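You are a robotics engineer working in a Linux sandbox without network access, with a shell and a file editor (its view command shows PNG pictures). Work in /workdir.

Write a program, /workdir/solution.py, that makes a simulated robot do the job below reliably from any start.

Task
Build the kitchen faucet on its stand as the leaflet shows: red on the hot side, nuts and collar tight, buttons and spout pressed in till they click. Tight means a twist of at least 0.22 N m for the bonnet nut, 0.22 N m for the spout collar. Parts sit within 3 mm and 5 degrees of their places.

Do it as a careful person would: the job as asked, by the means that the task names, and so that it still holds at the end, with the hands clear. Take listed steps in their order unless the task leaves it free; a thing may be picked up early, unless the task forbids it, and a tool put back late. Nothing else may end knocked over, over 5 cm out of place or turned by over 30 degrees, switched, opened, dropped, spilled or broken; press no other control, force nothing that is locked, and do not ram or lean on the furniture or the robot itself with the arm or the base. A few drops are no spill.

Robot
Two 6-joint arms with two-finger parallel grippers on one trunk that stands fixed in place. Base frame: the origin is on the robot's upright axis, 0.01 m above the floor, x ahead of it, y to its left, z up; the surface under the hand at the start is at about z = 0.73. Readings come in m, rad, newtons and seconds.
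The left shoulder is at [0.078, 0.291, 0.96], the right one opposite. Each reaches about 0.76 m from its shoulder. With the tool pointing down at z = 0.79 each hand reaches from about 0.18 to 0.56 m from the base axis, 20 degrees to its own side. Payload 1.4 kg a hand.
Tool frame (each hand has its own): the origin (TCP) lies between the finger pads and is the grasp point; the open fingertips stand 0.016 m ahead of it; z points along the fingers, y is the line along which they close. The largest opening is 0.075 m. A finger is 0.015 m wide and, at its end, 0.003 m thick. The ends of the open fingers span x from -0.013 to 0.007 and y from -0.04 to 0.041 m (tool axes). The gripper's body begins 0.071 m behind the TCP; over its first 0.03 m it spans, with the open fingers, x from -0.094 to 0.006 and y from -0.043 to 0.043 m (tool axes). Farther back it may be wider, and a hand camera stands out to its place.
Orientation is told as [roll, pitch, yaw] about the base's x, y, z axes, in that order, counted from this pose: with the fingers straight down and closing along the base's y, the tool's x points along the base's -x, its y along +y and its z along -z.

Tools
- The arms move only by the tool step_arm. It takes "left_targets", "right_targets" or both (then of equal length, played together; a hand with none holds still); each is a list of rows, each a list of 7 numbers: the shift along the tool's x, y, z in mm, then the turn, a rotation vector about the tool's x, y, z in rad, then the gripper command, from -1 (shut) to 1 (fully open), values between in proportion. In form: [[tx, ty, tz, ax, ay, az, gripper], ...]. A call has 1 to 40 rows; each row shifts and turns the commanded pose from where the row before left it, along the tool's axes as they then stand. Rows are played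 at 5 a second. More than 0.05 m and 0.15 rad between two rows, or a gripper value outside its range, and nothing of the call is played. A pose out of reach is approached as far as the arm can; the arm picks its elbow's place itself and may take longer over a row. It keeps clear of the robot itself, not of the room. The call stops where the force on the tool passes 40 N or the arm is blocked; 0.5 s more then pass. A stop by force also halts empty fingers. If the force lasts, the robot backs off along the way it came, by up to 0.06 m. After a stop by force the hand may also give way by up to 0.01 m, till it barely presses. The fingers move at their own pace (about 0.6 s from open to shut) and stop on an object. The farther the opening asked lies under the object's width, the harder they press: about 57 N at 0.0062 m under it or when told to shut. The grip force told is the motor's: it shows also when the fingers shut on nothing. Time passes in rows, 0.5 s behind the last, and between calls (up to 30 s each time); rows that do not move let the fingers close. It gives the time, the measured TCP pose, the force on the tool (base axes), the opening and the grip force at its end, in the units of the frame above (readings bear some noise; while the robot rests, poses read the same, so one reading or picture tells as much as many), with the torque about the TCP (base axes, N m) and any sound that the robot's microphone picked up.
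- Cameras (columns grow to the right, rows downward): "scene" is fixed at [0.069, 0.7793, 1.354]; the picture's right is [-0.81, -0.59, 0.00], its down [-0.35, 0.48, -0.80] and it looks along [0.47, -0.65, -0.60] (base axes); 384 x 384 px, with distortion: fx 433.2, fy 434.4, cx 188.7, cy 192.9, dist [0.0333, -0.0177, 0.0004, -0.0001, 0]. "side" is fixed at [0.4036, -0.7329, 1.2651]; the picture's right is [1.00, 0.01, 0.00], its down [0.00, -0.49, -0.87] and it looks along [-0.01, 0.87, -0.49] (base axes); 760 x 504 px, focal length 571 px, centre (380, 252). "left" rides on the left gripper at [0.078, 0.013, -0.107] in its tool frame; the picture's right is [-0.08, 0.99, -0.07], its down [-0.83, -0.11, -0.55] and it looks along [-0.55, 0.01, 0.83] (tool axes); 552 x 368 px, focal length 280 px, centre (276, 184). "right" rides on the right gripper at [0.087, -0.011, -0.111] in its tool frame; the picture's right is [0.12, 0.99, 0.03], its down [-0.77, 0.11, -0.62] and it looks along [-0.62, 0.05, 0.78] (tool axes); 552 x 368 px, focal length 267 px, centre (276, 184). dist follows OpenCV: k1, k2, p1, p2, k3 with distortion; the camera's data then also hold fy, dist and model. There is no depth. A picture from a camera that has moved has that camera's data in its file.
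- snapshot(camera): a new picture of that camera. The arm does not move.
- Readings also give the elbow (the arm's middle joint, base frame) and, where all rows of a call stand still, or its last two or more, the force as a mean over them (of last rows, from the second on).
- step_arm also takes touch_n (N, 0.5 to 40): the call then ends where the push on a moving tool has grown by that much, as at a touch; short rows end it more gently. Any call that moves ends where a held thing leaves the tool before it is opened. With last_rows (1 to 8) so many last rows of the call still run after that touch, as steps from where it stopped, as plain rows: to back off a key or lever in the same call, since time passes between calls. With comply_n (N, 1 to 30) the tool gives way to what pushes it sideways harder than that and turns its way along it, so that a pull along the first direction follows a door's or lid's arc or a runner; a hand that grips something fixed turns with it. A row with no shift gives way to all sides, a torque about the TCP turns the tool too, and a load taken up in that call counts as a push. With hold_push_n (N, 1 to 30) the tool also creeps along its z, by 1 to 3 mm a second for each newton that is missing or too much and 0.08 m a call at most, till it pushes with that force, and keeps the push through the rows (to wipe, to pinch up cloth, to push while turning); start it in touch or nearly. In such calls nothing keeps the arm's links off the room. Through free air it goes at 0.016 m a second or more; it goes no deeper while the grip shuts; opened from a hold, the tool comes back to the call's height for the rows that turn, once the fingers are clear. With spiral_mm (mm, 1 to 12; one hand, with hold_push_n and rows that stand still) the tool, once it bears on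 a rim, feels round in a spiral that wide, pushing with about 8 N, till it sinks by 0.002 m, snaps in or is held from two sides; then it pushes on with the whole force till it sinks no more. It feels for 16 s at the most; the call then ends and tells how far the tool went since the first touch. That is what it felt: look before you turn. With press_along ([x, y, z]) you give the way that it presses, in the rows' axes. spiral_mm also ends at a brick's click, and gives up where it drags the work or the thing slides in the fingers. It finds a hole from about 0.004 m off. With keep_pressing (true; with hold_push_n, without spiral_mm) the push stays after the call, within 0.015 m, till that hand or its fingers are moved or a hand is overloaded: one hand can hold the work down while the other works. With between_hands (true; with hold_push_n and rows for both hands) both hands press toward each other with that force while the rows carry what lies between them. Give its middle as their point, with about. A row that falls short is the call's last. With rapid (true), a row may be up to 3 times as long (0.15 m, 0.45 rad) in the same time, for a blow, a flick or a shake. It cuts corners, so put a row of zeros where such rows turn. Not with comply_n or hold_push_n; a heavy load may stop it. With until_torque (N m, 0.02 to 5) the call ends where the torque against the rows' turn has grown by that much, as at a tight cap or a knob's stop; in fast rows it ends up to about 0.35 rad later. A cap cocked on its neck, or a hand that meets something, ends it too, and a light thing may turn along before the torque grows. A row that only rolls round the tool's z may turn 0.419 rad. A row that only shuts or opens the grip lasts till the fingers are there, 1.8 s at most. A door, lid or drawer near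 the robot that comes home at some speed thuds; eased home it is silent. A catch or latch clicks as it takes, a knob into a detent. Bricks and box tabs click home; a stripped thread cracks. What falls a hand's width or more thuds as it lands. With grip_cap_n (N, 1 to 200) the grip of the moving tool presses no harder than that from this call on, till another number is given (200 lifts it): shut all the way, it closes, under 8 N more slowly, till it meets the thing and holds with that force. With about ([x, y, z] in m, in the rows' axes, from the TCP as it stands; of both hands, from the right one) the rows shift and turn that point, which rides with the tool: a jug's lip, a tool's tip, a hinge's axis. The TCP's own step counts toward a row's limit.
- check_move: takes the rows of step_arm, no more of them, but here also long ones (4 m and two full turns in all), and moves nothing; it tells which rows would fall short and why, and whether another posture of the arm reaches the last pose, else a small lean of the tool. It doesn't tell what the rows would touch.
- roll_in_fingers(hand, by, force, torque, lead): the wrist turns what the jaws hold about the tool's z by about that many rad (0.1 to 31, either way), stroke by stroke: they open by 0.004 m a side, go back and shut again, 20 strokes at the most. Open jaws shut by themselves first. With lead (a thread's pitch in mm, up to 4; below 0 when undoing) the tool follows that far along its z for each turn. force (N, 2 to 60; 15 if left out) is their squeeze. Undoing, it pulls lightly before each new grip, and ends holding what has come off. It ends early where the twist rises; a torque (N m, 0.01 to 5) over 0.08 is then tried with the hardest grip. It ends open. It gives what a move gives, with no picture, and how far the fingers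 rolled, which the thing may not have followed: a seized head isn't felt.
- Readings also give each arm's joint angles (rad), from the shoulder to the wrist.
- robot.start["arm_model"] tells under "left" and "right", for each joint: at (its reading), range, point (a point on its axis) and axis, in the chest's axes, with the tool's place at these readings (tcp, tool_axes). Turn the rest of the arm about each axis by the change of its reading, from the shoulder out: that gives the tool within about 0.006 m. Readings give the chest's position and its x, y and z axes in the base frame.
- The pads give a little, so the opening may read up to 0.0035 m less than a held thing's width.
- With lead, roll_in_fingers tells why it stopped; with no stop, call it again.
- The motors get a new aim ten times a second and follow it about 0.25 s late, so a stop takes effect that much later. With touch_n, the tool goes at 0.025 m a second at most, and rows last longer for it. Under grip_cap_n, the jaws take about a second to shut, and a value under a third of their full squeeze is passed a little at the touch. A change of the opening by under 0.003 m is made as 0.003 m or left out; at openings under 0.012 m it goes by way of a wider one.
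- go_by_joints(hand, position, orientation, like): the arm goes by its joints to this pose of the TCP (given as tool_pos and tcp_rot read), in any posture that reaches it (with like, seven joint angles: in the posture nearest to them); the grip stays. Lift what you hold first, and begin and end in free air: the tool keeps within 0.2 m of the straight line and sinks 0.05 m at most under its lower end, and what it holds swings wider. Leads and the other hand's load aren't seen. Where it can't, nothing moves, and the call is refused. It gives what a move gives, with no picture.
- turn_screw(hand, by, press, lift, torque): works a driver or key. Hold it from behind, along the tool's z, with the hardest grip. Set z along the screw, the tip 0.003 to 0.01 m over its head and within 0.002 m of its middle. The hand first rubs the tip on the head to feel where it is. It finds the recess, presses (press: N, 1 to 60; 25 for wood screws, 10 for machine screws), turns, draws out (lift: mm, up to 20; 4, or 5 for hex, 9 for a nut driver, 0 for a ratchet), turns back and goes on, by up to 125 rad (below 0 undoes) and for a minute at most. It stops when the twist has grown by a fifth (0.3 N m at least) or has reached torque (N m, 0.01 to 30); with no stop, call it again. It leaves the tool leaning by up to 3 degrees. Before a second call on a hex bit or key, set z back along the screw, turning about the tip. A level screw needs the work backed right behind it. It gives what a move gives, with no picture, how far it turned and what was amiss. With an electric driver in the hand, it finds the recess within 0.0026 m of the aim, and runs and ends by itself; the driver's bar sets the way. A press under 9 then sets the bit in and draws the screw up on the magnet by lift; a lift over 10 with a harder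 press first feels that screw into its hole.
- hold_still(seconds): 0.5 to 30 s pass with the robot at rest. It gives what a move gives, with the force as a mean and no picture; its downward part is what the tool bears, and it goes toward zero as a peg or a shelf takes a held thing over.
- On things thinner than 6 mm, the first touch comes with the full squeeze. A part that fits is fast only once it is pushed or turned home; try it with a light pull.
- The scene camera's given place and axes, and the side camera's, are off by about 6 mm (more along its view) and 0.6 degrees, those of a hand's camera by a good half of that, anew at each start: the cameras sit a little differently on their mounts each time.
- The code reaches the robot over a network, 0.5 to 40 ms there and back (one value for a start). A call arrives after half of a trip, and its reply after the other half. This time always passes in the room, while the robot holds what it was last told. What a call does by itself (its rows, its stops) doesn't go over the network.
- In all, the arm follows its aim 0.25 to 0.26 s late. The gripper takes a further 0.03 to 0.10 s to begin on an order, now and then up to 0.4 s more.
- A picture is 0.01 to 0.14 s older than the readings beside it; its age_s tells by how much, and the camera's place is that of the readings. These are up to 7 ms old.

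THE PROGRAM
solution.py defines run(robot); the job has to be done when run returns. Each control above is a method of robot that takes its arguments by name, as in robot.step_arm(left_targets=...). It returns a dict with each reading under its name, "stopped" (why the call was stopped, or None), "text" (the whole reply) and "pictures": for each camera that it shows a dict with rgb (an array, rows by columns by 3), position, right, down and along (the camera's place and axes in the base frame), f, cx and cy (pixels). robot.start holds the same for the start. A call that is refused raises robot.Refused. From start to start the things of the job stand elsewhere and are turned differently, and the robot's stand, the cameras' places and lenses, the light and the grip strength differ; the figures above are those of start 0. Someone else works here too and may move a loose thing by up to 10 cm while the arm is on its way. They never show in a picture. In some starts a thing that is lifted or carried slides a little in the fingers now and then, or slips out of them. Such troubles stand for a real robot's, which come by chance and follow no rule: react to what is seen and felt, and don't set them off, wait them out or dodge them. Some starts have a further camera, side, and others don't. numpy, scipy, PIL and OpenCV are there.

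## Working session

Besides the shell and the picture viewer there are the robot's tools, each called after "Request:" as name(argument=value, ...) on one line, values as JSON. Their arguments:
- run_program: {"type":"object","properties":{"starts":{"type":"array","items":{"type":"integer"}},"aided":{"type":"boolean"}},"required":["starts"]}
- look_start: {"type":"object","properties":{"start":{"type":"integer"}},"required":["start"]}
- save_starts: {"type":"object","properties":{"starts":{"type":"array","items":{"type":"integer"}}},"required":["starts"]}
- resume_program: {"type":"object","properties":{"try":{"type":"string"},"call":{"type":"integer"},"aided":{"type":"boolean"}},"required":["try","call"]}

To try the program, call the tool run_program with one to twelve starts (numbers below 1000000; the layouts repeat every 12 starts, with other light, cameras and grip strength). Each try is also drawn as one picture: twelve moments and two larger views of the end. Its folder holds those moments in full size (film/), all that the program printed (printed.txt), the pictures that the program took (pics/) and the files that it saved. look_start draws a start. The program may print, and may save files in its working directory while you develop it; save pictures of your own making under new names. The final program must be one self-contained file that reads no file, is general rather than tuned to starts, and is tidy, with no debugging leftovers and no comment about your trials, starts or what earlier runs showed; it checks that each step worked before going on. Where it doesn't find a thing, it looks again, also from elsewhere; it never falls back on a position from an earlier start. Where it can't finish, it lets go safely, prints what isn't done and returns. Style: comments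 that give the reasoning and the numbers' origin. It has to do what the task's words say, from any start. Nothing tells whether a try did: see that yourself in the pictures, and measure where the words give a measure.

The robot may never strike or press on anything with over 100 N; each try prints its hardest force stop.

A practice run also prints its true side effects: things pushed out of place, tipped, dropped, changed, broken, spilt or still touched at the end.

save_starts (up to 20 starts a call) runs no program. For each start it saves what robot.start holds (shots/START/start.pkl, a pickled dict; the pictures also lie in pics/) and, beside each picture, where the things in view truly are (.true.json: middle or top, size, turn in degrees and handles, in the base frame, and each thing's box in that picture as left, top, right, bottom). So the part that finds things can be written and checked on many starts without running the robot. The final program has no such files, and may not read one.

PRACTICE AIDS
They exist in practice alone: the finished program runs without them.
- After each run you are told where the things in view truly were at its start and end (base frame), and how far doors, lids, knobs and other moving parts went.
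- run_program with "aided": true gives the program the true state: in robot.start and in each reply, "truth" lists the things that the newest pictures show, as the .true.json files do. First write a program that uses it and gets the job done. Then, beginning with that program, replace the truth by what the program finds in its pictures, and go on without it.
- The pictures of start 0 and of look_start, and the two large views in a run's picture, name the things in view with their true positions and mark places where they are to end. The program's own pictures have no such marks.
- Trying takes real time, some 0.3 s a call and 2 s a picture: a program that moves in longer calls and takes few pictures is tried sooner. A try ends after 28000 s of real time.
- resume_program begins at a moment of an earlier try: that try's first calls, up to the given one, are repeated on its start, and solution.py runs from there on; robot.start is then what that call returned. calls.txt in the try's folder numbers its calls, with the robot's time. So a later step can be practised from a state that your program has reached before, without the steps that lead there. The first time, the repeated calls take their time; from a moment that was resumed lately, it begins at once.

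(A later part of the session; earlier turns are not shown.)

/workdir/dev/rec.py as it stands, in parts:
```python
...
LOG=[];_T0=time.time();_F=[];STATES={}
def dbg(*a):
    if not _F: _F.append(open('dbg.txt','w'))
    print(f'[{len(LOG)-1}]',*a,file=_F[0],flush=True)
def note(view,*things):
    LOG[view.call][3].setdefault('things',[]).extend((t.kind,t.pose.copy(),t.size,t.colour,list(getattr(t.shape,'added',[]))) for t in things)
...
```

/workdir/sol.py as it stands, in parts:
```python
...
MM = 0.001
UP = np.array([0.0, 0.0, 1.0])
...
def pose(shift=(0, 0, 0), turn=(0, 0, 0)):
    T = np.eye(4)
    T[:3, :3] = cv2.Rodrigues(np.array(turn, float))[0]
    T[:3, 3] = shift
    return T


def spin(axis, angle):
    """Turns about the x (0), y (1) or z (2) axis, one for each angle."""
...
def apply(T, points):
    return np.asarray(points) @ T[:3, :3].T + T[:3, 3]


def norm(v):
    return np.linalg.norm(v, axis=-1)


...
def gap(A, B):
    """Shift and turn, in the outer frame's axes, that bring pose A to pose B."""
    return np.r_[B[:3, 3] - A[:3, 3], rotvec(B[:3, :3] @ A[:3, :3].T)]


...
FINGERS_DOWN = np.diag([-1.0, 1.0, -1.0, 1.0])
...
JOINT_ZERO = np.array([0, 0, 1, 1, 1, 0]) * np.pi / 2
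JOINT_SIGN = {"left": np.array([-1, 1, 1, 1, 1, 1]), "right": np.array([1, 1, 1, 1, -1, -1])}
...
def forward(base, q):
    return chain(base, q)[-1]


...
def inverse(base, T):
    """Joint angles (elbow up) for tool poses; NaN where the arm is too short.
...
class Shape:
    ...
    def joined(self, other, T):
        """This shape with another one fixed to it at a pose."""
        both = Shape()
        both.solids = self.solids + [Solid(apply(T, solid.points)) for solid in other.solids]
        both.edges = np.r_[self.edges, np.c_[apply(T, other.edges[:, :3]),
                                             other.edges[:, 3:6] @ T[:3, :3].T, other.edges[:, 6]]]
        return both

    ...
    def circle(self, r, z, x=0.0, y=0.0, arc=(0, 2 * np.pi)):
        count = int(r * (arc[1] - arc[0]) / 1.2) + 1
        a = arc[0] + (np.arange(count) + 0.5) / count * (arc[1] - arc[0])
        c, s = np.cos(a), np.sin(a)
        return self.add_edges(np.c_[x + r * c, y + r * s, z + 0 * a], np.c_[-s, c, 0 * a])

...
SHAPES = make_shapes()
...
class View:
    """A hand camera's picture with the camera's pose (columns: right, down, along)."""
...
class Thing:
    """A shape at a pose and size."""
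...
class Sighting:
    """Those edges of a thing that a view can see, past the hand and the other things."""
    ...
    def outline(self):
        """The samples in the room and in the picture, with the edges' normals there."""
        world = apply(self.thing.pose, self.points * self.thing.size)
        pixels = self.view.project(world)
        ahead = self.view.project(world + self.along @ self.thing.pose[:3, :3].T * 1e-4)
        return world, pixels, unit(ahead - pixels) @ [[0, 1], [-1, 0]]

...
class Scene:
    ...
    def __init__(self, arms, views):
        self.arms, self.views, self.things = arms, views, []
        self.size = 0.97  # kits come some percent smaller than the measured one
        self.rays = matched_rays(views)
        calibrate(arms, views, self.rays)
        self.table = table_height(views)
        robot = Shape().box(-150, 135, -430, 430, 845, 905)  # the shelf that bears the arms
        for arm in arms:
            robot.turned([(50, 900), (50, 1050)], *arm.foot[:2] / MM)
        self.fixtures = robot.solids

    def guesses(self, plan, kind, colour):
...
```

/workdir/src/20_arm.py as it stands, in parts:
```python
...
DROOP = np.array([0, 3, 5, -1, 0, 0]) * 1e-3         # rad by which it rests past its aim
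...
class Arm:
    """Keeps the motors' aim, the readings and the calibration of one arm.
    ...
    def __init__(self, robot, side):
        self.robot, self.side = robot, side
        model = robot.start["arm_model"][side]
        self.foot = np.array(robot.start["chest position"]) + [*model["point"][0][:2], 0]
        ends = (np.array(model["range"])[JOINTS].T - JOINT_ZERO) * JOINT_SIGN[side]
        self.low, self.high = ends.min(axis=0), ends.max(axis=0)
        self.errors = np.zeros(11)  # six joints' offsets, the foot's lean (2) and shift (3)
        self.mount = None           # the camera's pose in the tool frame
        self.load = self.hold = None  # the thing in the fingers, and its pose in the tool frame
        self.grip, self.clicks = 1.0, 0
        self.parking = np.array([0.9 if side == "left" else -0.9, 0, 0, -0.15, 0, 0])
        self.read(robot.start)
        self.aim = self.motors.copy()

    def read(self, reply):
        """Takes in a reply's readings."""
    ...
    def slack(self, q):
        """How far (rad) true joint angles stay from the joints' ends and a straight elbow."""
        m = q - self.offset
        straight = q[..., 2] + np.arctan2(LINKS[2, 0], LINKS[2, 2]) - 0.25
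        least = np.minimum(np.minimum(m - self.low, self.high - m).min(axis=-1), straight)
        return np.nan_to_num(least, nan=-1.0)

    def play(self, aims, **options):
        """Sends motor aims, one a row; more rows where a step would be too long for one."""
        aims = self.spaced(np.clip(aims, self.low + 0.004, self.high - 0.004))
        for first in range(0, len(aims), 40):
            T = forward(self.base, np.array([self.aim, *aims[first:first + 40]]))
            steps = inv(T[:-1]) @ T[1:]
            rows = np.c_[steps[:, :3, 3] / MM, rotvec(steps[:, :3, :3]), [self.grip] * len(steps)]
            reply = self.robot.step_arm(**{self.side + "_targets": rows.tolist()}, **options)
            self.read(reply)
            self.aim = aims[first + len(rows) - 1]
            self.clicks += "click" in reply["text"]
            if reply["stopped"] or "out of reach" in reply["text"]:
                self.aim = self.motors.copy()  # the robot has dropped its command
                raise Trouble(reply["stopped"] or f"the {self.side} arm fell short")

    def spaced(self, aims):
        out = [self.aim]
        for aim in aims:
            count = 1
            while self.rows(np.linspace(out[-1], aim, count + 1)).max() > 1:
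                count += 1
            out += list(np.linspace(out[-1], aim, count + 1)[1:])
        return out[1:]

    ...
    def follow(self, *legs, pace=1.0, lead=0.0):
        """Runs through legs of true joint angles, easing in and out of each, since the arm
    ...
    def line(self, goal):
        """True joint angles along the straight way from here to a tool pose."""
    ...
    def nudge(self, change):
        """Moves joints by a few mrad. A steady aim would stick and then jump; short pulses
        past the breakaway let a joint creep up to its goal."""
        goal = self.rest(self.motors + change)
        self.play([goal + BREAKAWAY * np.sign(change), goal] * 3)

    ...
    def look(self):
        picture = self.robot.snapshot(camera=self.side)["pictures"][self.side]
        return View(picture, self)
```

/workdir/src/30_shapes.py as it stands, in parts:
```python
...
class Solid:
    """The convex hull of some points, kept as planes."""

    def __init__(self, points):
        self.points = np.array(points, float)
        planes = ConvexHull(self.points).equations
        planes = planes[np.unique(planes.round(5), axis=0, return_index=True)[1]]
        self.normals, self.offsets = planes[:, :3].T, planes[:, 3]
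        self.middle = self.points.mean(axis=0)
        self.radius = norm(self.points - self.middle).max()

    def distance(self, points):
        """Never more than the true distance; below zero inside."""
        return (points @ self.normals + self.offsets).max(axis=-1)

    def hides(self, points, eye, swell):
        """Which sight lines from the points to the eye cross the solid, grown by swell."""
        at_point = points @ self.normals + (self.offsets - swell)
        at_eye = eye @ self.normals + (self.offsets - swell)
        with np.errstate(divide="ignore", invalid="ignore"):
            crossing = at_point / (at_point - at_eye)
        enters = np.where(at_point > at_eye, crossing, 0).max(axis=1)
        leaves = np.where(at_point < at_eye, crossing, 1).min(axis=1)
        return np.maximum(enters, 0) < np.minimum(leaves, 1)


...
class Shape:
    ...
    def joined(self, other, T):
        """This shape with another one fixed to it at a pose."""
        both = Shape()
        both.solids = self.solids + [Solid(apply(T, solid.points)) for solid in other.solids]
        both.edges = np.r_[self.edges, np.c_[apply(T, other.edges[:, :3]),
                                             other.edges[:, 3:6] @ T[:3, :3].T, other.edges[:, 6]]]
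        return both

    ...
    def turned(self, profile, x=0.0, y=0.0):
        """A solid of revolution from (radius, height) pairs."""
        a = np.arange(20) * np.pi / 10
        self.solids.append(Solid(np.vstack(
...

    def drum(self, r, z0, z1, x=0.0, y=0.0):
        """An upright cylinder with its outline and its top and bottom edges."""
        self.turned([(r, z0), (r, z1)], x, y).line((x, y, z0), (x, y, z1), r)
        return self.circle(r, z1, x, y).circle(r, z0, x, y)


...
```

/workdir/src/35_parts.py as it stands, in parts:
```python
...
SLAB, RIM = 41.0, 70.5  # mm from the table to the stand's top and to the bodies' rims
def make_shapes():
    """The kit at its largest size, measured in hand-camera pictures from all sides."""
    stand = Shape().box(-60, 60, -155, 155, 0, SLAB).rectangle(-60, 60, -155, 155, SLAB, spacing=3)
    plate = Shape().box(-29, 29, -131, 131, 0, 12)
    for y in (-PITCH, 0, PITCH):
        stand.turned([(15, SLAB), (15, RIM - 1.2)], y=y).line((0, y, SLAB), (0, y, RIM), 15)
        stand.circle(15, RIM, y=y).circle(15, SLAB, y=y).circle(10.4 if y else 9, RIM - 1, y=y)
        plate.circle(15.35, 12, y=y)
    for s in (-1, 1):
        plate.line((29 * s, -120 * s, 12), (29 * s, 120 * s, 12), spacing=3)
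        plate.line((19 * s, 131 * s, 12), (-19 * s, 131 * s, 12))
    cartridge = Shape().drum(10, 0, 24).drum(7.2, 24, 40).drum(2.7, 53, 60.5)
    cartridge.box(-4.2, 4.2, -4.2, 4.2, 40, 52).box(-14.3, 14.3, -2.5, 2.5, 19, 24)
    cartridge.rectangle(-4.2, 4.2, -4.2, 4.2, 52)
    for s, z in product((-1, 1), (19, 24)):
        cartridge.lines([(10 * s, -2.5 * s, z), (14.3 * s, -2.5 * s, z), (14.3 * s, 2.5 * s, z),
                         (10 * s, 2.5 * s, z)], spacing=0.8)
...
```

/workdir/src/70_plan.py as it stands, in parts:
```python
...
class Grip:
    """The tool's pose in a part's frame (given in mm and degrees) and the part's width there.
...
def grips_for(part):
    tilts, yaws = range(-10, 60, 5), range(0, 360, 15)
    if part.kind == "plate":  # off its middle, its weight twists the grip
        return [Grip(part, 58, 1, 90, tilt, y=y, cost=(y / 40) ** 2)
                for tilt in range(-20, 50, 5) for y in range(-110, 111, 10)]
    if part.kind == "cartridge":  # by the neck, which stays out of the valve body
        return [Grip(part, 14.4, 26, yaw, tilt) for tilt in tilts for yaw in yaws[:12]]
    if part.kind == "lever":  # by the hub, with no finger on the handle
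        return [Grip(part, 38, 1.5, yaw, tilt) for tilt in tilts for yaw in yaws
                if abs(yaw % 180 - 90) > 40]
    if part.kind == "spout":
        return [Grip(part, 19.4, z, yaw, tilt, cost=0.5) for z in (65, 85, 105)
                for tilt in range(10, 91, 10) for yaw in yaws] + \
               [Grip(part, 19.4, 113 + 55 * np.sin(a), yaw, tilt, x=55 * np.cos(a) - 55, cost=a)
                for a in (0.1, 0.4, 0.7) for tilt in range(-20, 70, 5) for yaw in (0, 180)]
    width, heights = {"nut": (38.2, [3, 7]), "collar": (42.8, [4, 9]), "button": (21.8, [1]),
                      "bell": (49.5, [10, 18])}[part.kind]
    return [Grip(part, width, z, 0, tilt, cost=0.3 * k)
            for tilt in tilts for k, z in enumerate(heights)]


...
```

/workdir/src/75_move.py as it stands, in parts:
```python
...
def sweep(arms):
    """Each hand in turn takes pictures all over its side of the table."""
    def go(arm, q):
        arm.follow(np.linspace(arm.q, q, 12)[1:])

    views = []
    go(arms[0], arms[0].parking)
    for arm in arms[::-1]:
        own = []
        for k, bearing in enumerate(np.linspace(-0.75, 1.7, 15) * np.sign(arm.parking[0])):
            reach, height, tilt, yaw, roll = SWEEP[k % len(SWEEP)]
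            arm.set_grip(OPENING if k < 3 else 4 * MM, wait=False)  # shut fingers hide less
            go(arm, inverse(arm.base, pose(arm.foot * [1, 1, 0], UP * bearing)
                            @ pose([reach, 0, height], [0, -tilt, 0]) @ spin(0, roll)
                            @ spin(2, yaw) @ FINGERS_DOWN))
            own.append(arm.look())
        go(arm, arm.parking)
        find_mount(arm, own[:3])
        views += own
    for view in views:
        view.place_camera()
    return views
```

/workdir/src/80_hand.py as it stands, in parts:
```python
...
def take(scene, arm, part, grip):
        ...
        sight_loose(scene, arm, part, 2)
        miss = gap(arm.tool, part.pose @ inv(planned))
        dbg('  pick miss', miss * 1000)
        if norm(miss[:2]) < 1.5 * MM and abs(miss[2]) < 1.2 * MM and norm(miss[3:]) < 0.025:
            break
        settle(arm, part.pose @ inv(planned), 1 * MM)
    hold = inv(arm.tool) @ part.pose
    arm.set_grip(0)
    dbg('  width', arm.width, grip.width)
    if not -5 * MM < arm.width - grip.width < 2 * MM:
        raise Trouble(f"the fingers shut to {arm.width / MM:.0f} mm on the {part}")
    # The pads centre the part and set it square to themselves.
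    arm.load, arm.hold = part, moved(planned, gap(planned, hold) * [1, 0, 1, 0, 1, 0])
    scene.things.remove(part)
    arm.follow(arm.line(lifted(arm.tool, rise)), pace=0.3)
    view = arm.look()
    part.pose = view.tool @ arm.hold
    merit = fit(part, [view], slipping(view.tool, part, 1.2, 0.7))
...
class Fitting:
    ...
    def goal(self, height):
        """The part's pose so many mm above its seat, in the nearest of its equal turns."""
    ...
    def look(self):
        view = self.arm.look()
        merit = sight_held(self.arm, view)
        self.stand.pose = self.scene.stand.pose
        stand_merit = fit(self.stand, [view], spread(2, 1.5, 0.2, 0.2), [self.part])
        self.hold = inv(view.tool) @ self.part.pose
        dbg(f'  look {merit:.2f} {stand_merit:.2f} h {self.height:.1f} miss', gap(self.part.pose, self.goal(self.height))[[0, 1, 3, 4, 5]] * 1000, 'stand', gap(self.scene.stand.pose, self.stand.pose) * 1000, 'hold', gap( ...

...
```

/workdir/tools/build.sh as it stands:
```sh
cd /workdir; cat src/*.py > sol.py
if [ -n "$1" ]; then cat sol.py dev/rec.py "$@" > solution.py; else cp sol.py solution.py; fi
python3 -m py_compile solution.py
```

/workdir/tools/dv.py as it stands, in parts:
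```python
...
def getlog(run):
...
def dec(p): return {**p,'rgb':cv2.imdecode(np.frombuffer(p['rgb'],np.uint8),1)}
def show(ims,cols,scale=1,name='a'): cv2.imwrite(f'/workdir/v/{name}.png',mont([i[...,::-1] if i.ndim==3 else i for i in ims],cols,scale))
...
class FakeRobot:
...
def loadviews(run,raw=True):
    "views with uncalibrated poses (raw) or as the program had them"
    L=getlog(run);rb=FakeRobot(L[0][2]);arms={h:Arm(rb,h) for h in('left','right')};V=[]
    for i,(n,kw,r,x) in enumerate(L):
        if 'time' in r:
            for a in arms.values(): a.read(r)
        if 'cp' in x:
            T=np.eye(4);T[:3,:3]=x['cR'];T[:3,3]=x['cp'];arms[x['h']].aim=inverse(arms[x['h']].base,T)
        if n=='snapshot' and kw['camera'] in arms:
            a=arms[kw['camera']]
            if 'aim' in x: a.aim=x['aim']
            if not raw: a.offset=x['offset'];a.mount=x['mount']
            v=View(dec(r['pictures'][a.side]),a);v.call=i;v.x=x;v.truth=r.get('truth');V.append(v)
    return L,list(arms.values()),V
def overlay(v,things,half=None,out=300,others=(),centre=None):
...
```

```bash
cd /workdir && cut -c1-210 runs/009_start0/dbg.txt | head -75; cut -c1-210 runs/009_start5/dbg.txt | grep -v "aim \|  File\|~~" | sed -n 2,50p
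```

```text
[63] ['stand', 'strip', 'plate', 'block', 'blue button', 'red button', 'nut', 'nut', 'spout', 'bell', 'collar', 'lever', 'lever', 'bell', 'red cartridge', 'blue cartridge'] 0.9950086050168817 0.7349385244093355
[63] STATE
[63] PART plate 7.437576711953808 left -10.0
[63]    travel left ((0, 0), (0, 8), (8, 8)) 0 [0. 0.]
[65]   loose plate 0.73 [ 2.8 -2.6  1.3 -3.5 -2.7 -3. ]
[71]   loose plate 0.67 [-0.   0.3  0.2  4.2  1.9  2.3]
[71]   pick miss [-3.7  0.6 -8.6  4.2 10.1 -2.3]
[75]   loose plate 0.67 [-0.   0.3  0.2  0.7  2.6  2.3]
[75]   pick miss [-0.8 -0.4  1.9  3.4  3.3 -0.9]
[79]   loose plate 0.66 [ 0.   0.2  0.2 -0.2 -1.8 -0.9]
[79]   pick miss [-2.5  0.3 -4.1  3.8  4.8 -1.3]
[83]   loose plate 0.67 [-0.2 -1.2  0.4 -0.6  1.6 -0.8]
[83]   pick miss [-0.9 -0.9  0.8  0.7  3.3 -1.3]
[84]   width 0.0573 0.05771049909097914
[86]   held 0.69 [  0.3  -0.   -0.7  -0.8 -11.6   2.4]
[86]    travel left ((0, 6), (6, 8), (8, 8)) 0 [0. 0.]
[88] STATE
[89]   look 0.71 0.74 h 49.3 miss [-5.9  3.3 15.6 25.8 -3.4] stand [-0.4 -1.6  0.3  1.9  0.5 -3.7] hold [-0.   0.2  0.2]
[92]   look 0.71 0.77 h 34.8 miss [ 0.3  0.6  3.  -0.7 -0.5] stand [ 0.   0.  -0.3  5.1  0.7 -1. ] hold [-0.   0.1  0.3]
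[92]    aim [ 0.   2.5  0.  -1.8  0.7 -0. ]
[94]   look 0.72 0.76 h 34.4 miss [-1.7  3.1  6.2  5.8  0. ] stand [-1.1 -0.1 -0.3  5.3  0.6 -2.7] hold [-0.1  0.1  0.4]
[94]    aim [0.  3.  0.  1.  2.1 0.1]
[96]   look 0.71 0.75 h 34.7 miss [-1.3  1.6  0.2  4.3  1. ] stand [-1.  -0.1 -0.1  4.   0.5 -1.6] hold [-0.   0.1  0.4]
[96]    aim [ 0.   2.8  0.  -0.1  0.9  0.1]
[98]   look 0.71 0.76 h 34.4 miss [-1.2  1.6 -1.2  3.5  1.4] stand [-1.1 -0.1 -0.2  3.2  0.3 -1. ] hold [-0.   0.1  0.3]
[98]    aim [ 0.   2.4  0.  -0.   0.9  0.2]
[100]   look 0.71 0.76 h 34.5 miss [-1.2  2.5  0.3  5.4  2.2] stand [-0.8 -0.1 -0.4  3.5  0.4 -1.9] hold [-0.   0.1  0.4]
[100]    aim [0.  2.9 0.  0.2 1.8 0.3]
[102]   look 0.72 0.78 h 34.8 miss [-1.6  2.1  1.4  6.5  1.9] stand [-0.4 -0.1  0.2  3.   0.4 -0.2] hold [-0.1  0.1  0.4]
[102]    aim [0.  3.  0.  0.4 1.2 0.2]
[104]   look 0.71 0.76 h 34.9 miss [-1.2  2.1 -0.9  1.2  1.9] stand [-1.5 -0.2 -0.3  3.7  0.4 -2.1] hold [-0.   0.1  0.3]
[104]    aim [ 0.   3.1  0.  -0.   1.4  0.3]
[106]   look 0.71 0.76 h 34.6 miss [-1.   1.  -2.6  3.   1.8] stand [-0.7 -0.1  0.1  3.7  0.4 -0.4] hold [-0.   0.1  0.3]
[106]    aim [ 0.   2.5  0.  -0.5  0.5  0.2]
[108]   look 0.71 0.75 h 34.2 miss [-1.2  1.5 -4.2  0.9  2.3] stand [-1.4 -0.2 -0.4  4.   0.4 -1.8] hold [-0.   0.1  0.4]
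[110]   look 0.70 0.76 h 29.0 miss [ 0.3 -0.2 -8.2 -8.8 -1.7] stand [-0.8 -0.1 -0.3  4.   0.4 -3.4] hold [0.3 0.1 0.3]
[110] DIP -0.46136252245048937 [([0.475, 0.141, 0.803], 0.794, 97.0, 1)]
[110]    aim [ 0.  -3.5  0.  -0.1 -0.1 -0.2]
[112]   look 0.69 0.76 h 30.6 miss [-1.   1.1 -3.1 -1.4 -0.2] stand [-0.2 -0.  -0.1  3.3  0.4 -2.6] hold [0.3 0.1 0.2]
[112]    aim [ 0.  -1.5  0.   0.9  0.6  0. ]
[114]   look 0.71 0.76 h 30.9 miss [-0.   0.6 -5.6 -6.6 -0.5] stand [-0.5 -0.1 -0.1  2.5  0.3 -2.3] hold [0.3 0.1 0.2]
[114]    aim [ 0.  -1.4  0.  -0.2  0.6 -0. ]
[116]   look 0.71 0.76 h 30.8 miss [-0.1  0.3 -6.1 -8.4 -0.3] stand [-0.9 -0.1  0.1  3.2  0.4 -2.2] hold [0.2 0.1 0.2]
[116]    aim [ 0.  -1.6  0.  -0.3  0.3 -0. ]
[118]   look 0.71 0.75 h 27.8 miss [  0.7   0.3 -10.8 -11.1  -3.6] stand [-0.2 -0.   0.4  3.8  0.5 -3. ] hold [0.3 0.2 0.4]
[118] DIP -1.727009445654513 [([0.475, 0.142, 0.802], 0.793, 97.0, 2)]
[118]    aim [ 0.  -4.6  0.   0.2  0.5 -0.3]
[120]   look 0.71 0.77 h 28.6 miss [ -0.2  -0.8 -11.9 -10.3  -2.8] stand [-0.4 -0.  -0.1  3.3  0.4 -0.2] hold [0.2 0.1 0.4]
[120]    aim [ 0.  -4.2  0.   0.3 -0.9 -0.3]
[122]   look 0.70 0.76 h 29.8 miss [-0.3  0.4 -2.5 -8.9 -2.7] stand [-0.5 -0.1  0.1  2.3  0.3 -0.5] hold [0.3 0.1 0.1]
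[122]    aim [ 0.  -2.5  0.   0.4  0.2 -0.3]
[124]   look 0.69 0.77 h 31.7 miss [  0.5   1.   -5.3 -14.7  -2.1] stand [-1.3 -0.2 -0.1  3.2  0.3 -1.2] hold [0.3 0.2 0.1]
[124]    aim [ 0.  -0.5  0.  -0.8  1.2 -0.1]
[126]   look 0.70 0.76 h 31.7 miss [ -0.3   1.4 -12.1  -9.8  -1.3] stand [-0.7 -0.1 -0.2  3.8  0.4 -3.3] hold [-0.2  0.   0.6]
[126]    aim [ 0.  -0.3  0.   0.1  1.1 -0.1]
[128]   look 0.71 0.77 h 33.7 miss [-0.9  1.4 -9.9 -7.4 -1.2] stand [-0.5 -0.1  0.3  4.   0.5 -2.2] hold [-0.   0.1  0.4]
[128]    aim [ 0.   1.7  0.  -0.1  0.8 -0.1]
[130]   look 0.71 0.76 h 34.0 miss [ -1.1   1.7 -11.1  -6.5  -0.8] stand [-0.3 -0.   0.1  2.2  0.3 -1.9] hold [-0.   0.1  0.4]
[130]    aim [ 0.   2.1  0.   0.1  1.  -0. ]
[132]   look 0.72 0.77 h 33.8 miss [ -1.3   1.2 -12.5 -10.3  -1. ] stand [-1.2 -0.2 -0.4  2.7  0.2 -2. ] hold [-0.   0.1  0.4]
[132]    aim [ 0.   1.7  0.   0.1  0.4 -0.1]
[134]   look 0.71 0.76 h 34.1 miss [ -1.2   1.2 -10.5  -7.9  -1. ] stand [-0.8 -0.1  0.2  4.1  0.5 -2. ] hold [-0.   0.1  0.4]
[136]   look 0.71 0.78 h 29.8 miss [  0.1   0.1 -15.1 -18.4  -2.4] stand [-1.1 -0.1 -0.5  3.5  0.3 -2.7] hold [0.2 0.1 0.4]
[136] DIP 0.26571782742017547 [([0.475, 0.141, 0.804], 0.794, 97.0, 2)]
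[136]    aim [ 0.  -2.7  0.  -0.1  0.  -0.2]
[138]   look 0.70 0.76 h 31.1 miss [ -1.1   1.2 -16.8 -12.9  -1.2] stand [-0.9 -0.1 -0.3  3.5  0.4 -1.8] hold [-0.2  0.1  0.6]
[138]    aim [ 0.  -0.9  0.   0.9  0.6 -0.1]
[140]   look 0.70 0.75 h 32.5 miss [  0.2   0.2 -10.8 -18.8  -3.4] stand [-0.8 -0.1  0.1  4.   0.5 -3. ] hold [0.3 0.2 0.2]
[140]    aim [ 0.   0.1  0.  -1.   0.2 -0.3]
[142]   look 0.72 0.74 h 34.8 miss [ -2.1   1.  -18.  -14.   -1.7] stand [-1.3 -0.2 -0.6  3.7  0.3 -3. ] hold [-0.   0.1  0.6]
[142]    aim [ 0.   2.6  0.   0.5 -0.1 -0.2]
[144]   look 0.72 0.76 h 35.2 miss [ -1.    0.9 -19.9 -17.9  -0.5] stand [-0.7 -0.1  0.2  3.4  0.4 -1.5] hold [0.  0.1 0.5]
[144]    aim [ 0.   2.9  0.  -0.7  0.3 -0. ]
[146]   look 0.72 0.76 h 33.9 miss [ -2.    1.5 -19.1 -16.1  -1. ] stand [-0.7 -0.1 -0.2  2.5  0.3 -2.4] hold [-0.   0.1  0.5]
[146]    aim [ 0.   1.9  0.   0.8  0.4 -0.1]
[63] STATE
[63] PART plate 6.49144794583323 left -14.999999999999998
[63]    travel left ((0, 0), (0, 8), (8, 8)) 0 [0. 0.]
[65]   loose plate 0.76 [ 2.4 -1.1  1.7 -3.7 -0.5 -2.9]
[71]   loose plate 0.74 [ 0.3 -0.6 -0.7  0.9  1.5 -1. ]
[71]   pick miss [-2.  -1.6 -7.  -3.9 16.9  0.1]
[75]   loose plate 0.72 [ 0.4  0.9  1.2 -1.4 -0.3  3.2]
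[75]   pick miss [-1.8 -1.3 -2.3 -2.9 11.7 -0.7]
[79]   loose plate 0.70 [ 0.7 -0.6  0.4 -0.1  0.2 -1.2]
[79]   pick miss [ 1.1 -1.3 -1.4 -3.4 -1.6 -0.8]
[83]   loose plate 0.69 [ 0.7  0.9  0.5 -0.  -0.6  1.3]
[83]   pick miss [ 1.5 -1.1  1.7 -3.3 -2.6 -0.9]
[87]   width 0.0561 0.05638766919551104
[89]   held 0.74 [ -1.3   0.1  -0.1  -0.8 -13.8  -5.3]
[89]    travel left ((0, 6), (6, 8), (8, 8)) 0 [0. 0.]
[91] STATE
[92]   look 0.74 0.84 h 46.9 miss [-1.7  0.6  8.8 13.1 -6.3] stand [ 0.5  0.1 -0.4  0.3  0.1 -2.2] hold [-0.2 -0.   0.1]
[97]   look 0.72 0.84 h 35.0 miss [-1.6 -1.3 11.9  2.4  0.3] stand [ 0.6  0.1 -1.1 -0.7 -0.1  0.2] hold [ 0.  -0.1 -0.2]
[99]   look 0.69 0.84 h 34.2 miss [-2.   0.4 22.1  5.  -0.3] stand [ 0.9  0.1 -1.3 -0.4 -0.1  1.3] hold [ 0.1 -0.1 -0.2]
[101]   look 0.71 0.84 h 34.2 miss [-1.9 -0.4 22.1  5.2 -0.7] stand [ 1.2  0.2 -1.3 -0.4 -0.   3. ] hold [ 0.1 -0.1 -0.2]
[103]   look 0.70 0.83 h 34.1 miss [-1.9 -0.1 20.9  5.2 -0.8] stand [ 1.1  0.2 -1.2 -0.2 -0.   1.9] hold [ 0.  -0.1 -0.2]
[105]   look 0.71 0.84 h 34.1 miss [-1.9 -0.1 21.6  5.  -0.7] stand [ 1.1  0.2 -1.2 -0.3 -0.   2. ] hold [ 0.1 -0.1 -0.2]
[107]   look 0.71 0.83 h 34.1 miss [-1.9 -0.1 20.6  5.  -0.6] stand [ 1.1  0.2 -1.2 -0.2 -0.   2. ] hold [ 0.  -0.1 -0.2]
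[109]   look 0.71 0.83 h 34.1 miss [-1.9 -0.1 21.5  5.  -0.6] stand [ 1.1  0.2 -1.2 -0.4 -0.   1.9] hold [ 0.1 -0.1 -0.2]
[111]   look 0.71 0.84 h 34.1 miss [-1.9 -0.1 21.9  5.3 -0.5] stand [ 1.1  0.2 -1.2 -0.3 -0.   2. ] hold [ 0.1 -0.1 -0.2]
[113]   look 0.71 0.84 h 34.1 miss [-1.9 -0.  21.5  5.  -0.5] stand [ 1.1  0.2 -1.2 -0.5 -0.1  1.9] hold [ 0.  -0.1 -0.2]
[115]   look 0.71 0.84 h 32.0 miss [-0.9 -2.9  5.2  1.1  0.7] stand [ 1.7  0.2 -0.5 -0.3  0.   1.8] hold [ 0.2 -0.  -0.4]
[115] DIP 2.536235036608474 [([0.449, 0.206, 0.805], 0.796, 98.0, 1)]
[117]   look 0.70 0.84 h 32.1 miss [-1.  -2.7  5.8  0.6  1.1] stand [ 1.4  0.2 -1.1 -0.5 -0.   1.9] hold [ 0.1 -0.1 -0.3]
[119]   look 0.71 0.84 h 32.1 miss [-1.1 -3.1  6.  -1.   0.4] stand [ 0.9  0.1 -0.8 -0.1  0.   1.7] hold [ 0.2 -0.  -0.4]
[121]   look 0.71 0.84 h 32.1 miss [-1.1 -1.6  6.   2.2  1.3] stand [ 1.2  0.2 -0.7 -0.3  0.  -0.6] hold [ 0.2 -0.  -0.4]
[123]   look 0.71 0.84 h 32.1 miss [-0.9 -3.7  5.7 -0.1  0.6] stand [ 1.2  0.2 -0.7  0.4  0.1  2.8] hold [ 0.2 -0.  -0.4]
[125]   look 0.72 0.84 h 32.1 miss [-1.  -2.8  6.4  0.9  1. ] stand [ 1.5  0.2 -0.5 -0.1  0.1  1.9] hold [ 0.2 -0.1 -0.4]
[127]   look 0.71 0.84 h 32.0 miss [-1.1 -3.1  4.5 -0.9  1. ] stand [ 0.9  0.1 -0.8 -0.   0.   2. ] hold [ 0.1 -0.1 -0.3]
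[129]   look 0.70 0.84 h 32.2 miss [-1.1 -2.8  4.8  1.6  1. ] stand [ 1.5  0.2 -0.8  0.5  0.1  0.8] hold [ 0.1 -0.1 -0.3]
[131]   look 0.71 0.83 h 32.2 miss [-1.2 -2.8  7.   1.7  1.3] stand [ 1.4  0.2 -0.7  0.3  0.1  1.1] hold [ 0.2 -0.1 -0.4]
[133]   look 0.72 0.84 h 32.1 miss [-1.2 -2.5  5.9  2.4  0.3] stand [ 1.5  0.2 -0.5 -0.6 -0.   1.2] hold [ 0.2 -0.  -0.4]
[133] DIP 2.5806351272300674 [([0.449, 0.206, 0.805], 0.796, 98.0, 1)]
[135]   look 0.71 0.84 h 32.0 miss [-1.2 -3.1  3.9  1.7  1.2] stand [ 1.5  0.2 -0.7  0.4  0.1  1.2] hold [ 0.2 -0.1 -0.4]
[137]   look 0.69 0.85 h 31.9 miss [-1.3 -2.8  1.9  0.3  0.4] stand [ 1.1  0.2 -1.   0.   0.   1.5] hold [ 0.1 -0.  -0.3]
[139]   look 0.71 0.84 h 32.2 miss [-1.5 -2.5  5.9  0.6  0.4] stand [ 0.9  0.1 -1.   0.1  0.   1.2] hold [ 0.1 -0.  -0.3]
[141]   look 0.71 0.85 h 32.3 miss [-1.4 -2.4  7.   1.1  0.8] stand [ 1.1  0.2 -1.   0.   0.   1.4] hold [ 0.2 -0.  -0.4]
[143]   look 0.71 0.85 h 32.3 miss [-1.4 -2.1  7.7  2.9  0.9] stand [ 1.6  0.2 -1.1 -0.4 -0.   1.3] hold [ 0.2 -0.1 -0.4]
[145]   look 0.71 0.85 h 32.2 miss [-1.5 -2.4  6.7  0.5  0.9] stand [ 1.   0.1 -0.9 -0.1  0.   1.3] hold [ 0.1 -0.1 -0.3]
[147]   look 0.71 0.84 h 32.3 miss [-1.4 -2.1  7.4  3.   0.9] stand [ 1.6  0.2 -1.1 -0.4  0.   1.5] hold [ 0.1 -0.  -0.4]
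[149]   look 0.72 0.84 h 32.3 miss [-1.4 -2.1  8.3  2.8  0.9] stand [ 1.5  0.2 -1.1 -0.5 -0.   1.4] hold [ 0.2 -0.  -0.4]
[151]   look 0.72 0.84 h 32.1 miss [-1.4 -2.7  4.8  2.7  0.8] stand [ 1.3  0.2 -0.4 -0.1  0.1  1.4] hold [ 0.2 -0.  -0.4]
[151] DIP 2.577651347667313 [([0.449, 0.206, 0.805], 0.797, 98.0, 1)]
[153]   look 0.72 0.85 h 31.9 miss [-1.4 -2.7  2.3  2.   0.5] stand [ 1.1  0.2 -1.  -0.3 -0.   1.5] hold [ 0.1 -0.  -0.3]
```

```bash
cd /workdir && cat >> tools/dv.py <<'E'
def mkthing(k,P,size,c,added):
    t=Thing(k,P,size,c)
    for kk,T in added:t.shape=t.shape.joined(SHAPES[kk],T)
    return t
def getview(L,i):
    "the view of call i as the program had it, and the things it noted"
    n,kw,r,x=L[i];a=Arm(FakeRobot(L[0][2]),x['side']);a.errors=x['errors'];a.mount=x['mount'];a.motors=x['motors'];a.aim=x['aim'];a.width=x['width']
    v=View(dec(r['pictures'][a.side]),a);v.call=i;v.truth=r.get('truth');return v,[mkthing(*t) for t in x.get('things',[])]
def full(L,i,k=1.5,marks=True):
    v,T=getview(L,i);im=cv2.resize(v.rgb,None,fx=k,fy=k,interpolation=cv2.INTER_CUBIC)
    for t,col in zip(T if marks else [],[(0,255,0),(0,255,255),(255,0,255)]*9):
        s=Sighting(t,v,T)
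        if len(s):
            for u in (s.outline()[1]+.5)*k-.5: cv2.circle(im,tuple((u*16).round().astype(int)),9,col,-1,cv2.LINE_AA,4)
    cv2.putText(im,str(i),(5,20),0,.6,(255,255,0),2);return im
E
cat > /tmp/a.py <<'E'
from dv import *
L=getlog('009_start0');M=getlog('009_start5')
show([full(L,89,1.2),full(L,108,1.2),full(M,92,1.2),full(M,133,1.2)],2)
E
./py /tmp/a.py
```

```text
(no output)
```

View /workdir/v/a.png

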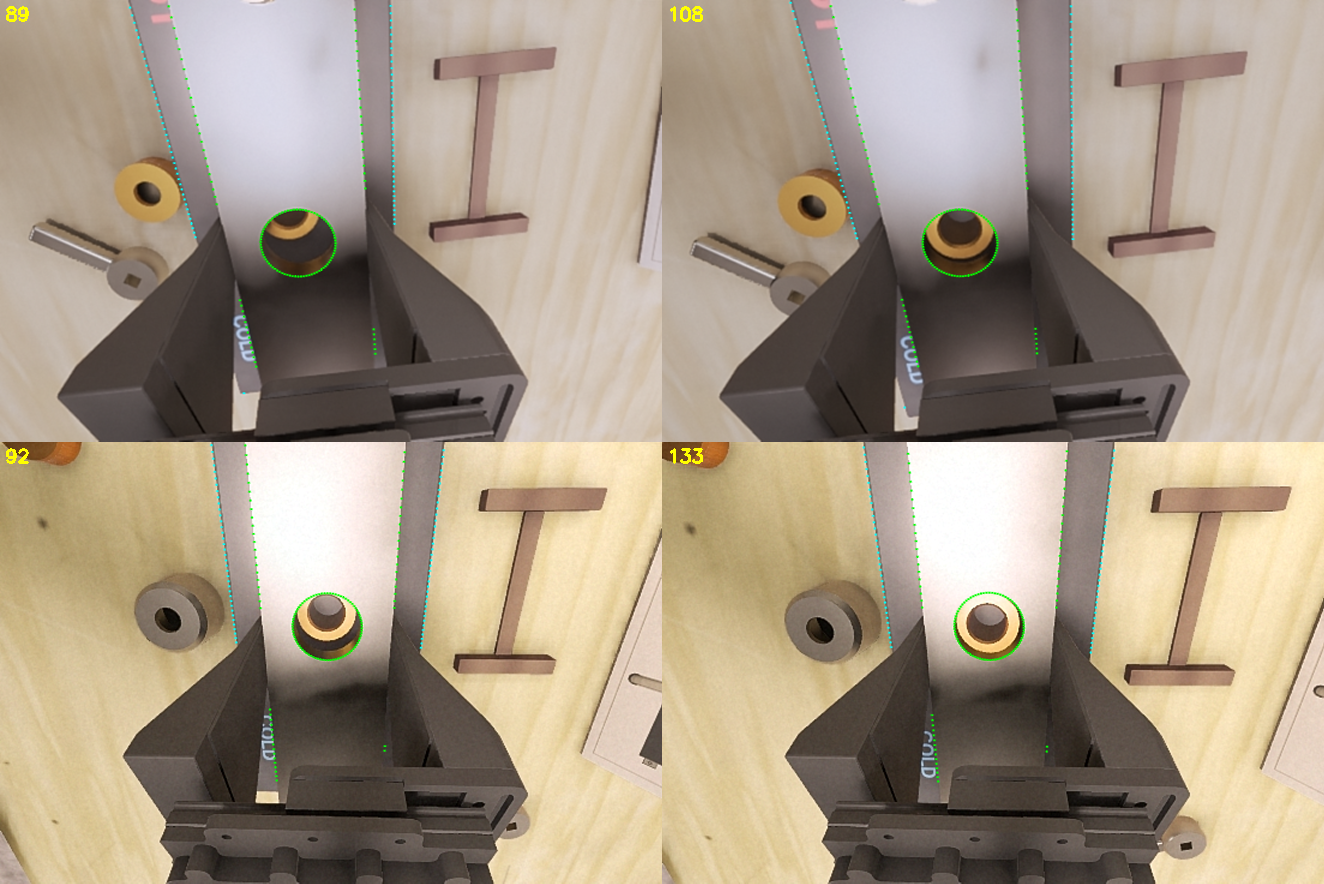

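```bash
cd /workdir && grep -h "DOWN\|width\|^\[[0-9]*\] \[(" runs/009_start*/dbg.txt; cat > /tmp/a.py <<'E'
from dv import *
np.set_printoptions(precision=0)
for r in('009_start0','009_start5'):
  L=getlog(r)
  for i,(n,kw,d,x) in enumerate(L):
    if 'aims' in x and (62<i<92 or i>160) and x['by']in('follow','nudge'):
        g=x['aims'][-1]+DROOP
        print(i,x['by'][:3],(x['load']or'')[:2],len(x['aims']),((g-x['before'])*1000).round().astype(int),((x['after']-g)*1000).round().astype(int))
E
./py /tmp/a.py | tr -s ' ' | head -60
```

```text
[84]   width 0.0573 0.05771049909097914
[156] DOWN 33.9630810551367 [([0.478, 0.141, 0.808], 0.802, 97.0, 1)] [-0.8 -1.4 11.1]
[161] [([0.491, 0.143, 0.796], 0.772, 97.0, 42)]
[170]   width 0.0182 0.014328123912243099
    raise Trouble(f"the fingers shut to {arm.width / MM:.0f} mm on the {part}")
[87]   width 0.0561 0.05638766919551104
[159] DOWN 4.040117177309397 [([0.449, 0.205, 0.778], 0.771, 98.0, 0)] [-1.3 -1.7  1. ]
[164] [([0.448, 0.205, 0.777], 0.771, 98.0, 0)]
[189]   width 0.0179 0.013999697179575155
    raise Trouble(f"the fingers shut to {arm.width / MM:.0f} mm on the {part}")
63 fol 15 [-877 -160 -75 318 260 380] [ 6 -6 2 -2 -9 -5]
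64 fol 28 [-1072 1288 -1023 -160 -183 1970] [ 0 -17 -2 -6 2 -3]
66 fol 8 [ -3 77 -27 -8 -5 3] [ 0 3 -22 -2 1 4]
67 nud 6 [ 0 -4 23 0 0 -5] [ 0 4 -25 14 0 1]
68 nud 6 [ 0 -4 25 -13 0 0] [ 0 4 -35 15 0 0]
69 nud 6 [ 0 -4 36 -15 0 0] [ 1 4 -19 8 0 -2]
70 fol 7 [ -1 13 57 -62 -1 2] [ 0 12 -51 28 1 4]
72 nud 6 [ 0 -7 46 -28 0 0] [ 1 -2 -4 -1 0 0]
73 nud 6 [-2 3 0 4 0 0] [ 1 4 -14 15 0 0]
74 nud 6 [ 0 -4 16 -16 0 0] [ 1 4 -2 -3 0 0]
76 nud 6 [ 0 0 -11 13 0 0] [ 0 5 -2 -4 0 0]
77 nud 6 [ 0 -4 0 5 0 0] [ 0 2 -24 12 0 0]
78 nud 6 [ 0 -2 28 -14 0 0] [ 0 6 -28 14 0 0]
80 nud 6 [ 0 -12 38 -21 0 0] [ 0 3 -8 2 -2 0]
81 nud 6 [ 0 -2 7 0 5 0] [ -1 7 -16 5 -1 0]
82 nud 6 [ 0 -8 16 -6 0 0] [ 0 5 -7 1 0 0]
85 fol pl 9 [ 0 -27 -51 57 -9 0] [ 0 36 -21 13 9 0]
88 fol pl 54 [ -303 -353 456 63 322 -2904] [ -1 -1 -6 -17 -13 -2]
90 fol pl 8 [ -1 10 32 -18 9 -3] [ 1 -7 5 -14 -9 -4]
91 nud pl 6 [-2 7 -4 15 8 5] [ 2 5 2 -6 -8 0]
162 fol 22 [ 831 -590 1129 -633 -159 565] [-4 -2 -5 3 0 2]
164 fol 7 [ 6 66 34 -104 0 12] [-4 -1 -1 0 0 4]
165 fol 7 [ 4 49 19 -65 0 -4] [-2 -4 2 5 0 -3]
167 nud 6 [ 3 8 6 -20 0 10] [-3 -2 3 -1 0 2]
168 nud 6 [ 4 2 0 0 0 -3] [-1 -1 0 0 0 -1]
63 fol 15 [-877 -155 -77 319 255 380] [ 2 -9 0 3 -2 2]
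64 fol 26 [ -905 1302 -1021 -104 -281 1648] [ 3 -11 0 -7 7 -4]
66 fol 7 [ -3 55 6 -42 -11 2] [ 5 -15 -1 3 6 -2]
67 nud 6 [-8 16 0 -4 -7 0] [ 4 -16 14 -17 3 0]
68 nud 6 [ -3 16 -14 20 0 0] [ 2 -2 -23 10 2 0]
69 nud 6 [ 0 0 25 -14 -5 0] [ 3 -7 -9 2 3 0]
70 fol 7 [ -3 27 41 -53 -2 1] [ 0 -16 15 -12 4 -1]
72 nud 6 [ 0 29 -30 17 -4 0] [ 5 -26 19 -10 4 0]
73 nud 6 [ -9 27 -19 10 -4 0] [ 4 -13 0 6 4 -2]
74 nud 6 [-4 12 0 -8 -4 4] [ 4 -15 16 -11 2 0]
76 nud 6 [ 0 13 -17 15 0 0] [ 3 -10 -2 6 2 0]
77 nud 6 [-4 10 0 -8 -5 0] [ 2 -6 19 -10 5 0]
78 nud 6 [ 0 6 -17 12 -5 0] [ 0 -3 -2 6 3 0]
80 nud 6 [ 0 12 -18 4 -3 0] [ 0 1 -19 11 5 0]
81 nud 6 [ 0 0 20 -12 -6 0] [ 2 -7 -6 0 4 0]
82 nud 6 [-5 7 5 0 -3 0] [ 3 -6 14 -5 3 0]
84 nud 6 [ 0 11 -27 14 -3 0] [ 2 -5 1 3 3 0]
85 nud 6 [-3 4 0 -4 -3 0] [ 3 -8 26 -18 2 0]
86 nud 6 [ -3 9 -28 20 0 0] [ 3 -7 21 -5 1 0]
88 fol pl 9 [ 1 -30 -41 57 -13 0] [ -1 33 -23 18 12 0]
91 fol pl 52 [ -421 -528 789 -126 495 -2604] [ 2 -1 8 -20 -12 0]
163 fol 9 [ 1 -64 -52 114 3 -1] [ 1 10 11 -9 2 -1]
166 fol 45 [1277 -39 21 -45 -259 1485] [ 4 -5 2 -7 1 -7]
168 fol 7 [ 2 48 31 -74 -2 8] [ 5 -2 -8 0 2 -8]
169 nud 6 [-7 0 9 0 0 9] [ 3 0 -6 -1 0 -4]
170 nud 6 [-2 0 5 0 0 4] [ 4 0 -5 0 0 -2]
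171 nud 6 [-5 0 5 0 0 0] [ 7 0 -1 0 0 0]
172 fol 7 [ -4 34 20 -50 -2 0] [ 6 -5 -6 -5 2 -2]
174 nud 6 [-7 10 0 0 0 6] [ 3 4 -7 2 0 0]
175 nud 6 [ 0 -5 12 0 0 0] [ 4 4 -5 -3 0 -2]
176 nud 6 [-6 -4 0 0 0 0] [4 4 0 0 0 0]
178 nud 6 [-9 -4 7 0 0 0] [ 7 4 -5 1 0 0]
179 nud 6 [-8 -4 5 0 0 0] [ 5 4 -5 -1 0 0]
180 nud 6 [-4 -4 5 0 0 0] [ 5 4 -2 0 0 0]
182 nud 6 [-3 0 0 0 0 0] [3 0 0 1 0 0]
```

```bash
cd /workdir && grep -h "PART red" -A12 runs/009_start0/dbg.txt | cut -c1-150 | grep -v "File\|~~"; cat > /tmp/a.py <<'E'
from dv import *
L=getlog('009_start0');M=getlog('009_start5')
ims=[]
for l,i in((L,163),(L,169),(M,188)):
    v,T=getview(l,i);ims+=[overlay(v,T,out=400)]
show(ims,3)
E
./py /tmp/a.py
```

```text
[161] PART red cartridge 2.6148545169470245 left 0.0
[161]    travel left ((0, 0), (0, 8), (8, 8)) 0 [0. 0.]
[163]   loose red cartridge 0.53 [ 2.4  0.7 -1.1  2.3 -5.8 16.5]
[166]   loose red cartridge 0.54 [-0.5 -0.2 -1.   2.5 -1.8  6. ]
[166]   pick miss [ 0.3  1.  -3.9  3.9 -5.  12.9]
[169]   loose red cartridge 0.51 [ 0.4  0.1 -0.4 -0.5  1.5 -5.1]
[169]   pick miss [ 1.   0.5 -0.3  1.5  1.7 -4.4]
[170]   width 0.0182 0.014328123912243099
[170] Traceback (most recent call last):
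    try: main(Rec(robot))Traceback (most recent call last):
  File "/tmp/a.py", line 5, in <module>
    v,T=getview(l,i);ims+=[overlay(v,T,out=400)]
        ~~~~~~~^^^^^
  File "/workdir/tools/dv.py", line 79, in getview
    n,kw,r,x=L[i];a=Arm(FakeRobot(L[0][2]),x['side']);a.errors=x['errors'];a.mount=x['mount'];a.motors=x['motors'];a.aim=x['aim'];a.width=x['width']
                                                               ~^^^^^^^^^^
KeyError: 'errors'
```

```bash
cd /workdir && cat > /tmp/a.py <<'E'
from dv import *
L=getlog('009_start0');M=getlog('009_start5')
ims=[]
for l,i in((L,163),(L,169),(M,[k for k in range(len(M)) if M[k][0]=='snapshot'][-1])):
    v,T=getview(l,i);ims+=[overlay(v,T,out=400)]
show(ims,3)
E
./py /tmp/a.py
```

```text
(no output)
```

View /workdir/v/a.png

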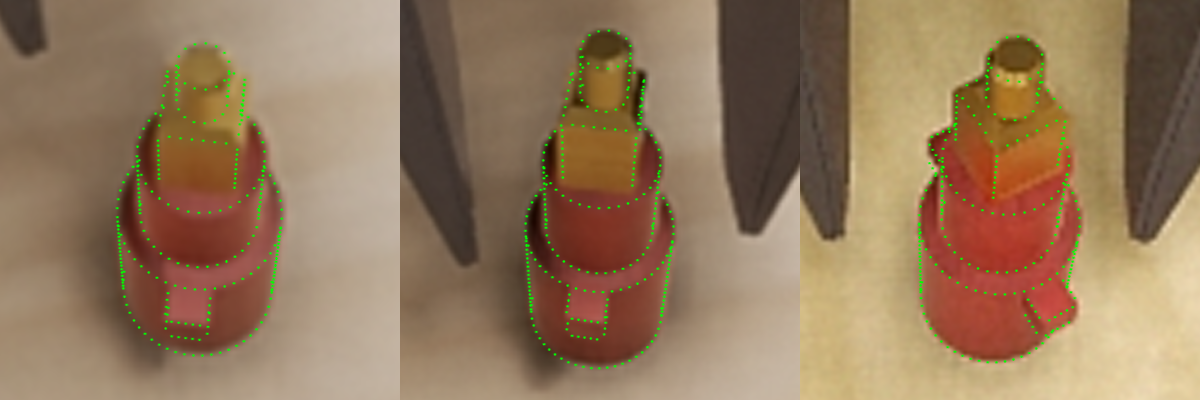

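```bash
cd /workdir && python3 - <<'E'
def sub(f,*pairs):
    s=open(f).read()
    for a,b in zip(pairs[::2],pairs[1::2]):
        assert s.count(a)==1,(f,a,s.count(a))
        s=s.replace(a,b)
    open(f,'w').write(s)
open('tools/ed.py','w').write('''def sub(f,*pairs):
    s=open(f).read()
    for a,b in zip(pairs[::2],pairs[1::2]):
        assert s.count(a)==1,(f,a,s.count(a))
        s=s.replace(a,b)
    open(f,'w').write(s)
def between(f,a,b,new):
    "replace from a up to (not including) b; b None = to the end"
    s=open(f).read();assert s.count(a)==1,(f,a,s.count(a));i=s.index(a);j=len(s) if b is None else s.index(b,i+1)
    open(f,'w').write(s[:i]+new+s[j:])
''')
sub('src/30_shapes.py','''    """The convex hull of some points, kept as planes."""

    def __init__(self, points):
        self.points = np.array(points, float)
''','''    """The convex hull of some points, kept as planes, with upright holes (x, y, radius)."""

    def __init__(self, points, holes=()):
        self.points, self.holes = np.array(points, float), list(holes)
''','''        return np.maximum(enters, 0) < np.minimum(leaves, 1)
''','''        ends = np.clip([enters, leaves], 0, 1)
        hidden = ends[0] < ends[1]
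        for *middle, radius in self.holes:
            off = norm((points + ends[..., None] * (eye - points))[..., :2] - middle)
            hidden &= off.max(axis=0) > radius - swell
        return hidden

    def placed(self, T):
        return Solid(apply(T, self.points),
                     [(*apply(T, [x, y, 0])[:2], radius) for x, y, radius in self.holes])
''','''[Solid(apply(T, solid.points)) for solid in other.solids]''','''[solid.placed(T) for solid in other.solids]''',
'''    def drum(self''','''    def hole(self, r, *heights, y=0.0):
        """A hole through the last solid, with its edges at some heights."""
        self.solids[-1].holes.append((0, y * MM, r * MM))
        for z in heights:
            self.circle(r, z, y=y)
        return self

    def drum(self''')
sub('src/35_parts.py','''        stand.turned([(15, SLAB), (15, RIM - 1.2)], y=y).line((0, y, SLAB), (0, y, RIM), 15)
        stand.circle(15, RIM, y=y).circle(15, SLAB, y=y).circle(10.4 if y else 9, RIM - 1, y=y)
        plate.circle(15.35, 12, y=y)
''','''        stand.drum(15, SLAB, RIM, y=y).hole(11.4 if y else 10, RIM, y=y)
        plate.hole(15.35, 12, 0, y=y)
''')
sub('src/70_plan.py','Grip(part, 14.4, 26,','Grip(part, 14.4, 29,')
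sub('src/20_arm.py','''        self.aim = self.motors.copy()

''','''        self.aim, self.aim_known = self.motors.copy(), False

''','''                self.aim = self.motors.copy()  # the robot has dropped its command
''','''                self.aim, self.aim_known = self.motors.copy(), False  # the command is dropped
''','''    def spaced(self''','''    def fix_aim(self):
        """Rows go on from the robot's own command, which the coarse readings give only to a
        millimetre. go_by_joints sets it outright; the arm must be in free air."""
        T = forward(pose(self.foot), self.aim) @ FINGERS_DOWN
        like = np.insert(self.aim * JOINT_SIGN[self.side] + JOINT_ZERO, 2, 0)
        self.read(self.robot.go_by_joints(
            hand=self.side, position=T[:3, 3].tolist(), like=like.tolist(),
            orientation=Rotation.from_matrix(T[:3, :3]).as_euler("xyz").tolist()))
        self.aim_known = True

    def spaced(self''')
sub('src/75_move.py','''    go(arms[0], arms[0].parking)
''','''    for arm in arms:
        arm.fix_aim()
    go(arms[0], arms[0].parking)
''')
sub('src/80_hand.py','''gap(self.part.pose, self.goal(self.height))[[0, 1, 3, 4, 5]] * 1000, 'stand', gap(self.scene.stand.pose, self.stand.pose) * 1000, 'hold', gap(self.arm.hold, self.hold)[:3] * 1000)''','''gap(self.part.pose, self.goal(self.height))[[0, 1, 3, 4, 5]] * 1000)''',
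"    dbg('  width', arm.width, grip.width)\n","    dbg('  width', arm.width, grip.width); note(arm.look(), part)\n","grip.width < 2 * MM","grip.width < 5 * MM")
sub('dev/rec.py',"print(f'[{len(LOG)-1}]',*a,file=_F[0],flush=True)","print(' '.join(' '.join(map(str,(len(LOG)-1,)+a)).split()).replace('[ ','['),file=_F[0],flush=True)")
E
cat > dev/m4.py <<'E'
def main(robot):
    rng=np.random.default_rng(int(abs(robot.start['left_tool_pos'][0])*1e4))
    L,R=Arm(robot,'left'),Arm(robot,'right')
    for A in(L,R):A.fix_aim();A.follow(np.linspace(A.q,A.parking,9)[1:])
    for A,s in((L,1),(R,-1)):
      for r,tilt in((.25,0),(.35,.2),(.45,.2),(.52,.1),(.62,.6)):
        T=pose(A.foot*[1,1,0],UP*s*rng.uniform(-.1,.3)*(r<.5))@pose([r,0,.95+.1*(r>.5)],[0,-tilt,0])@spin(2,rng.uniform(-1,1)+(r>.5)*.8)@FINGERS_DOWN
        q=inverse(A.base,T)
        while A.slack(q)<.1: T=pose([-.005,0,0])@T@spin(1,.02);q=inverse(A.base,T)
        A.follow(np.linspace(A.q,q,9)[1:])
        for k in range(3):
            A.follow(np.linspace(A.q,q+rng.uniform(-.05,.05,6),9)[1:],pace=(1,.3,.1)[k])
        for k in range(10):
            ch=np.clip(q+rng.uniform(-.008,.008,6)-A.q,-.015,.015)*(rng.random(6)<.7)
            A.nudge(ch)
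      A.follow(np.linspace(A.q,A.parking,9)[1:])
E
tools/build.sh dev/m4.py
```

```text
(no output)
```

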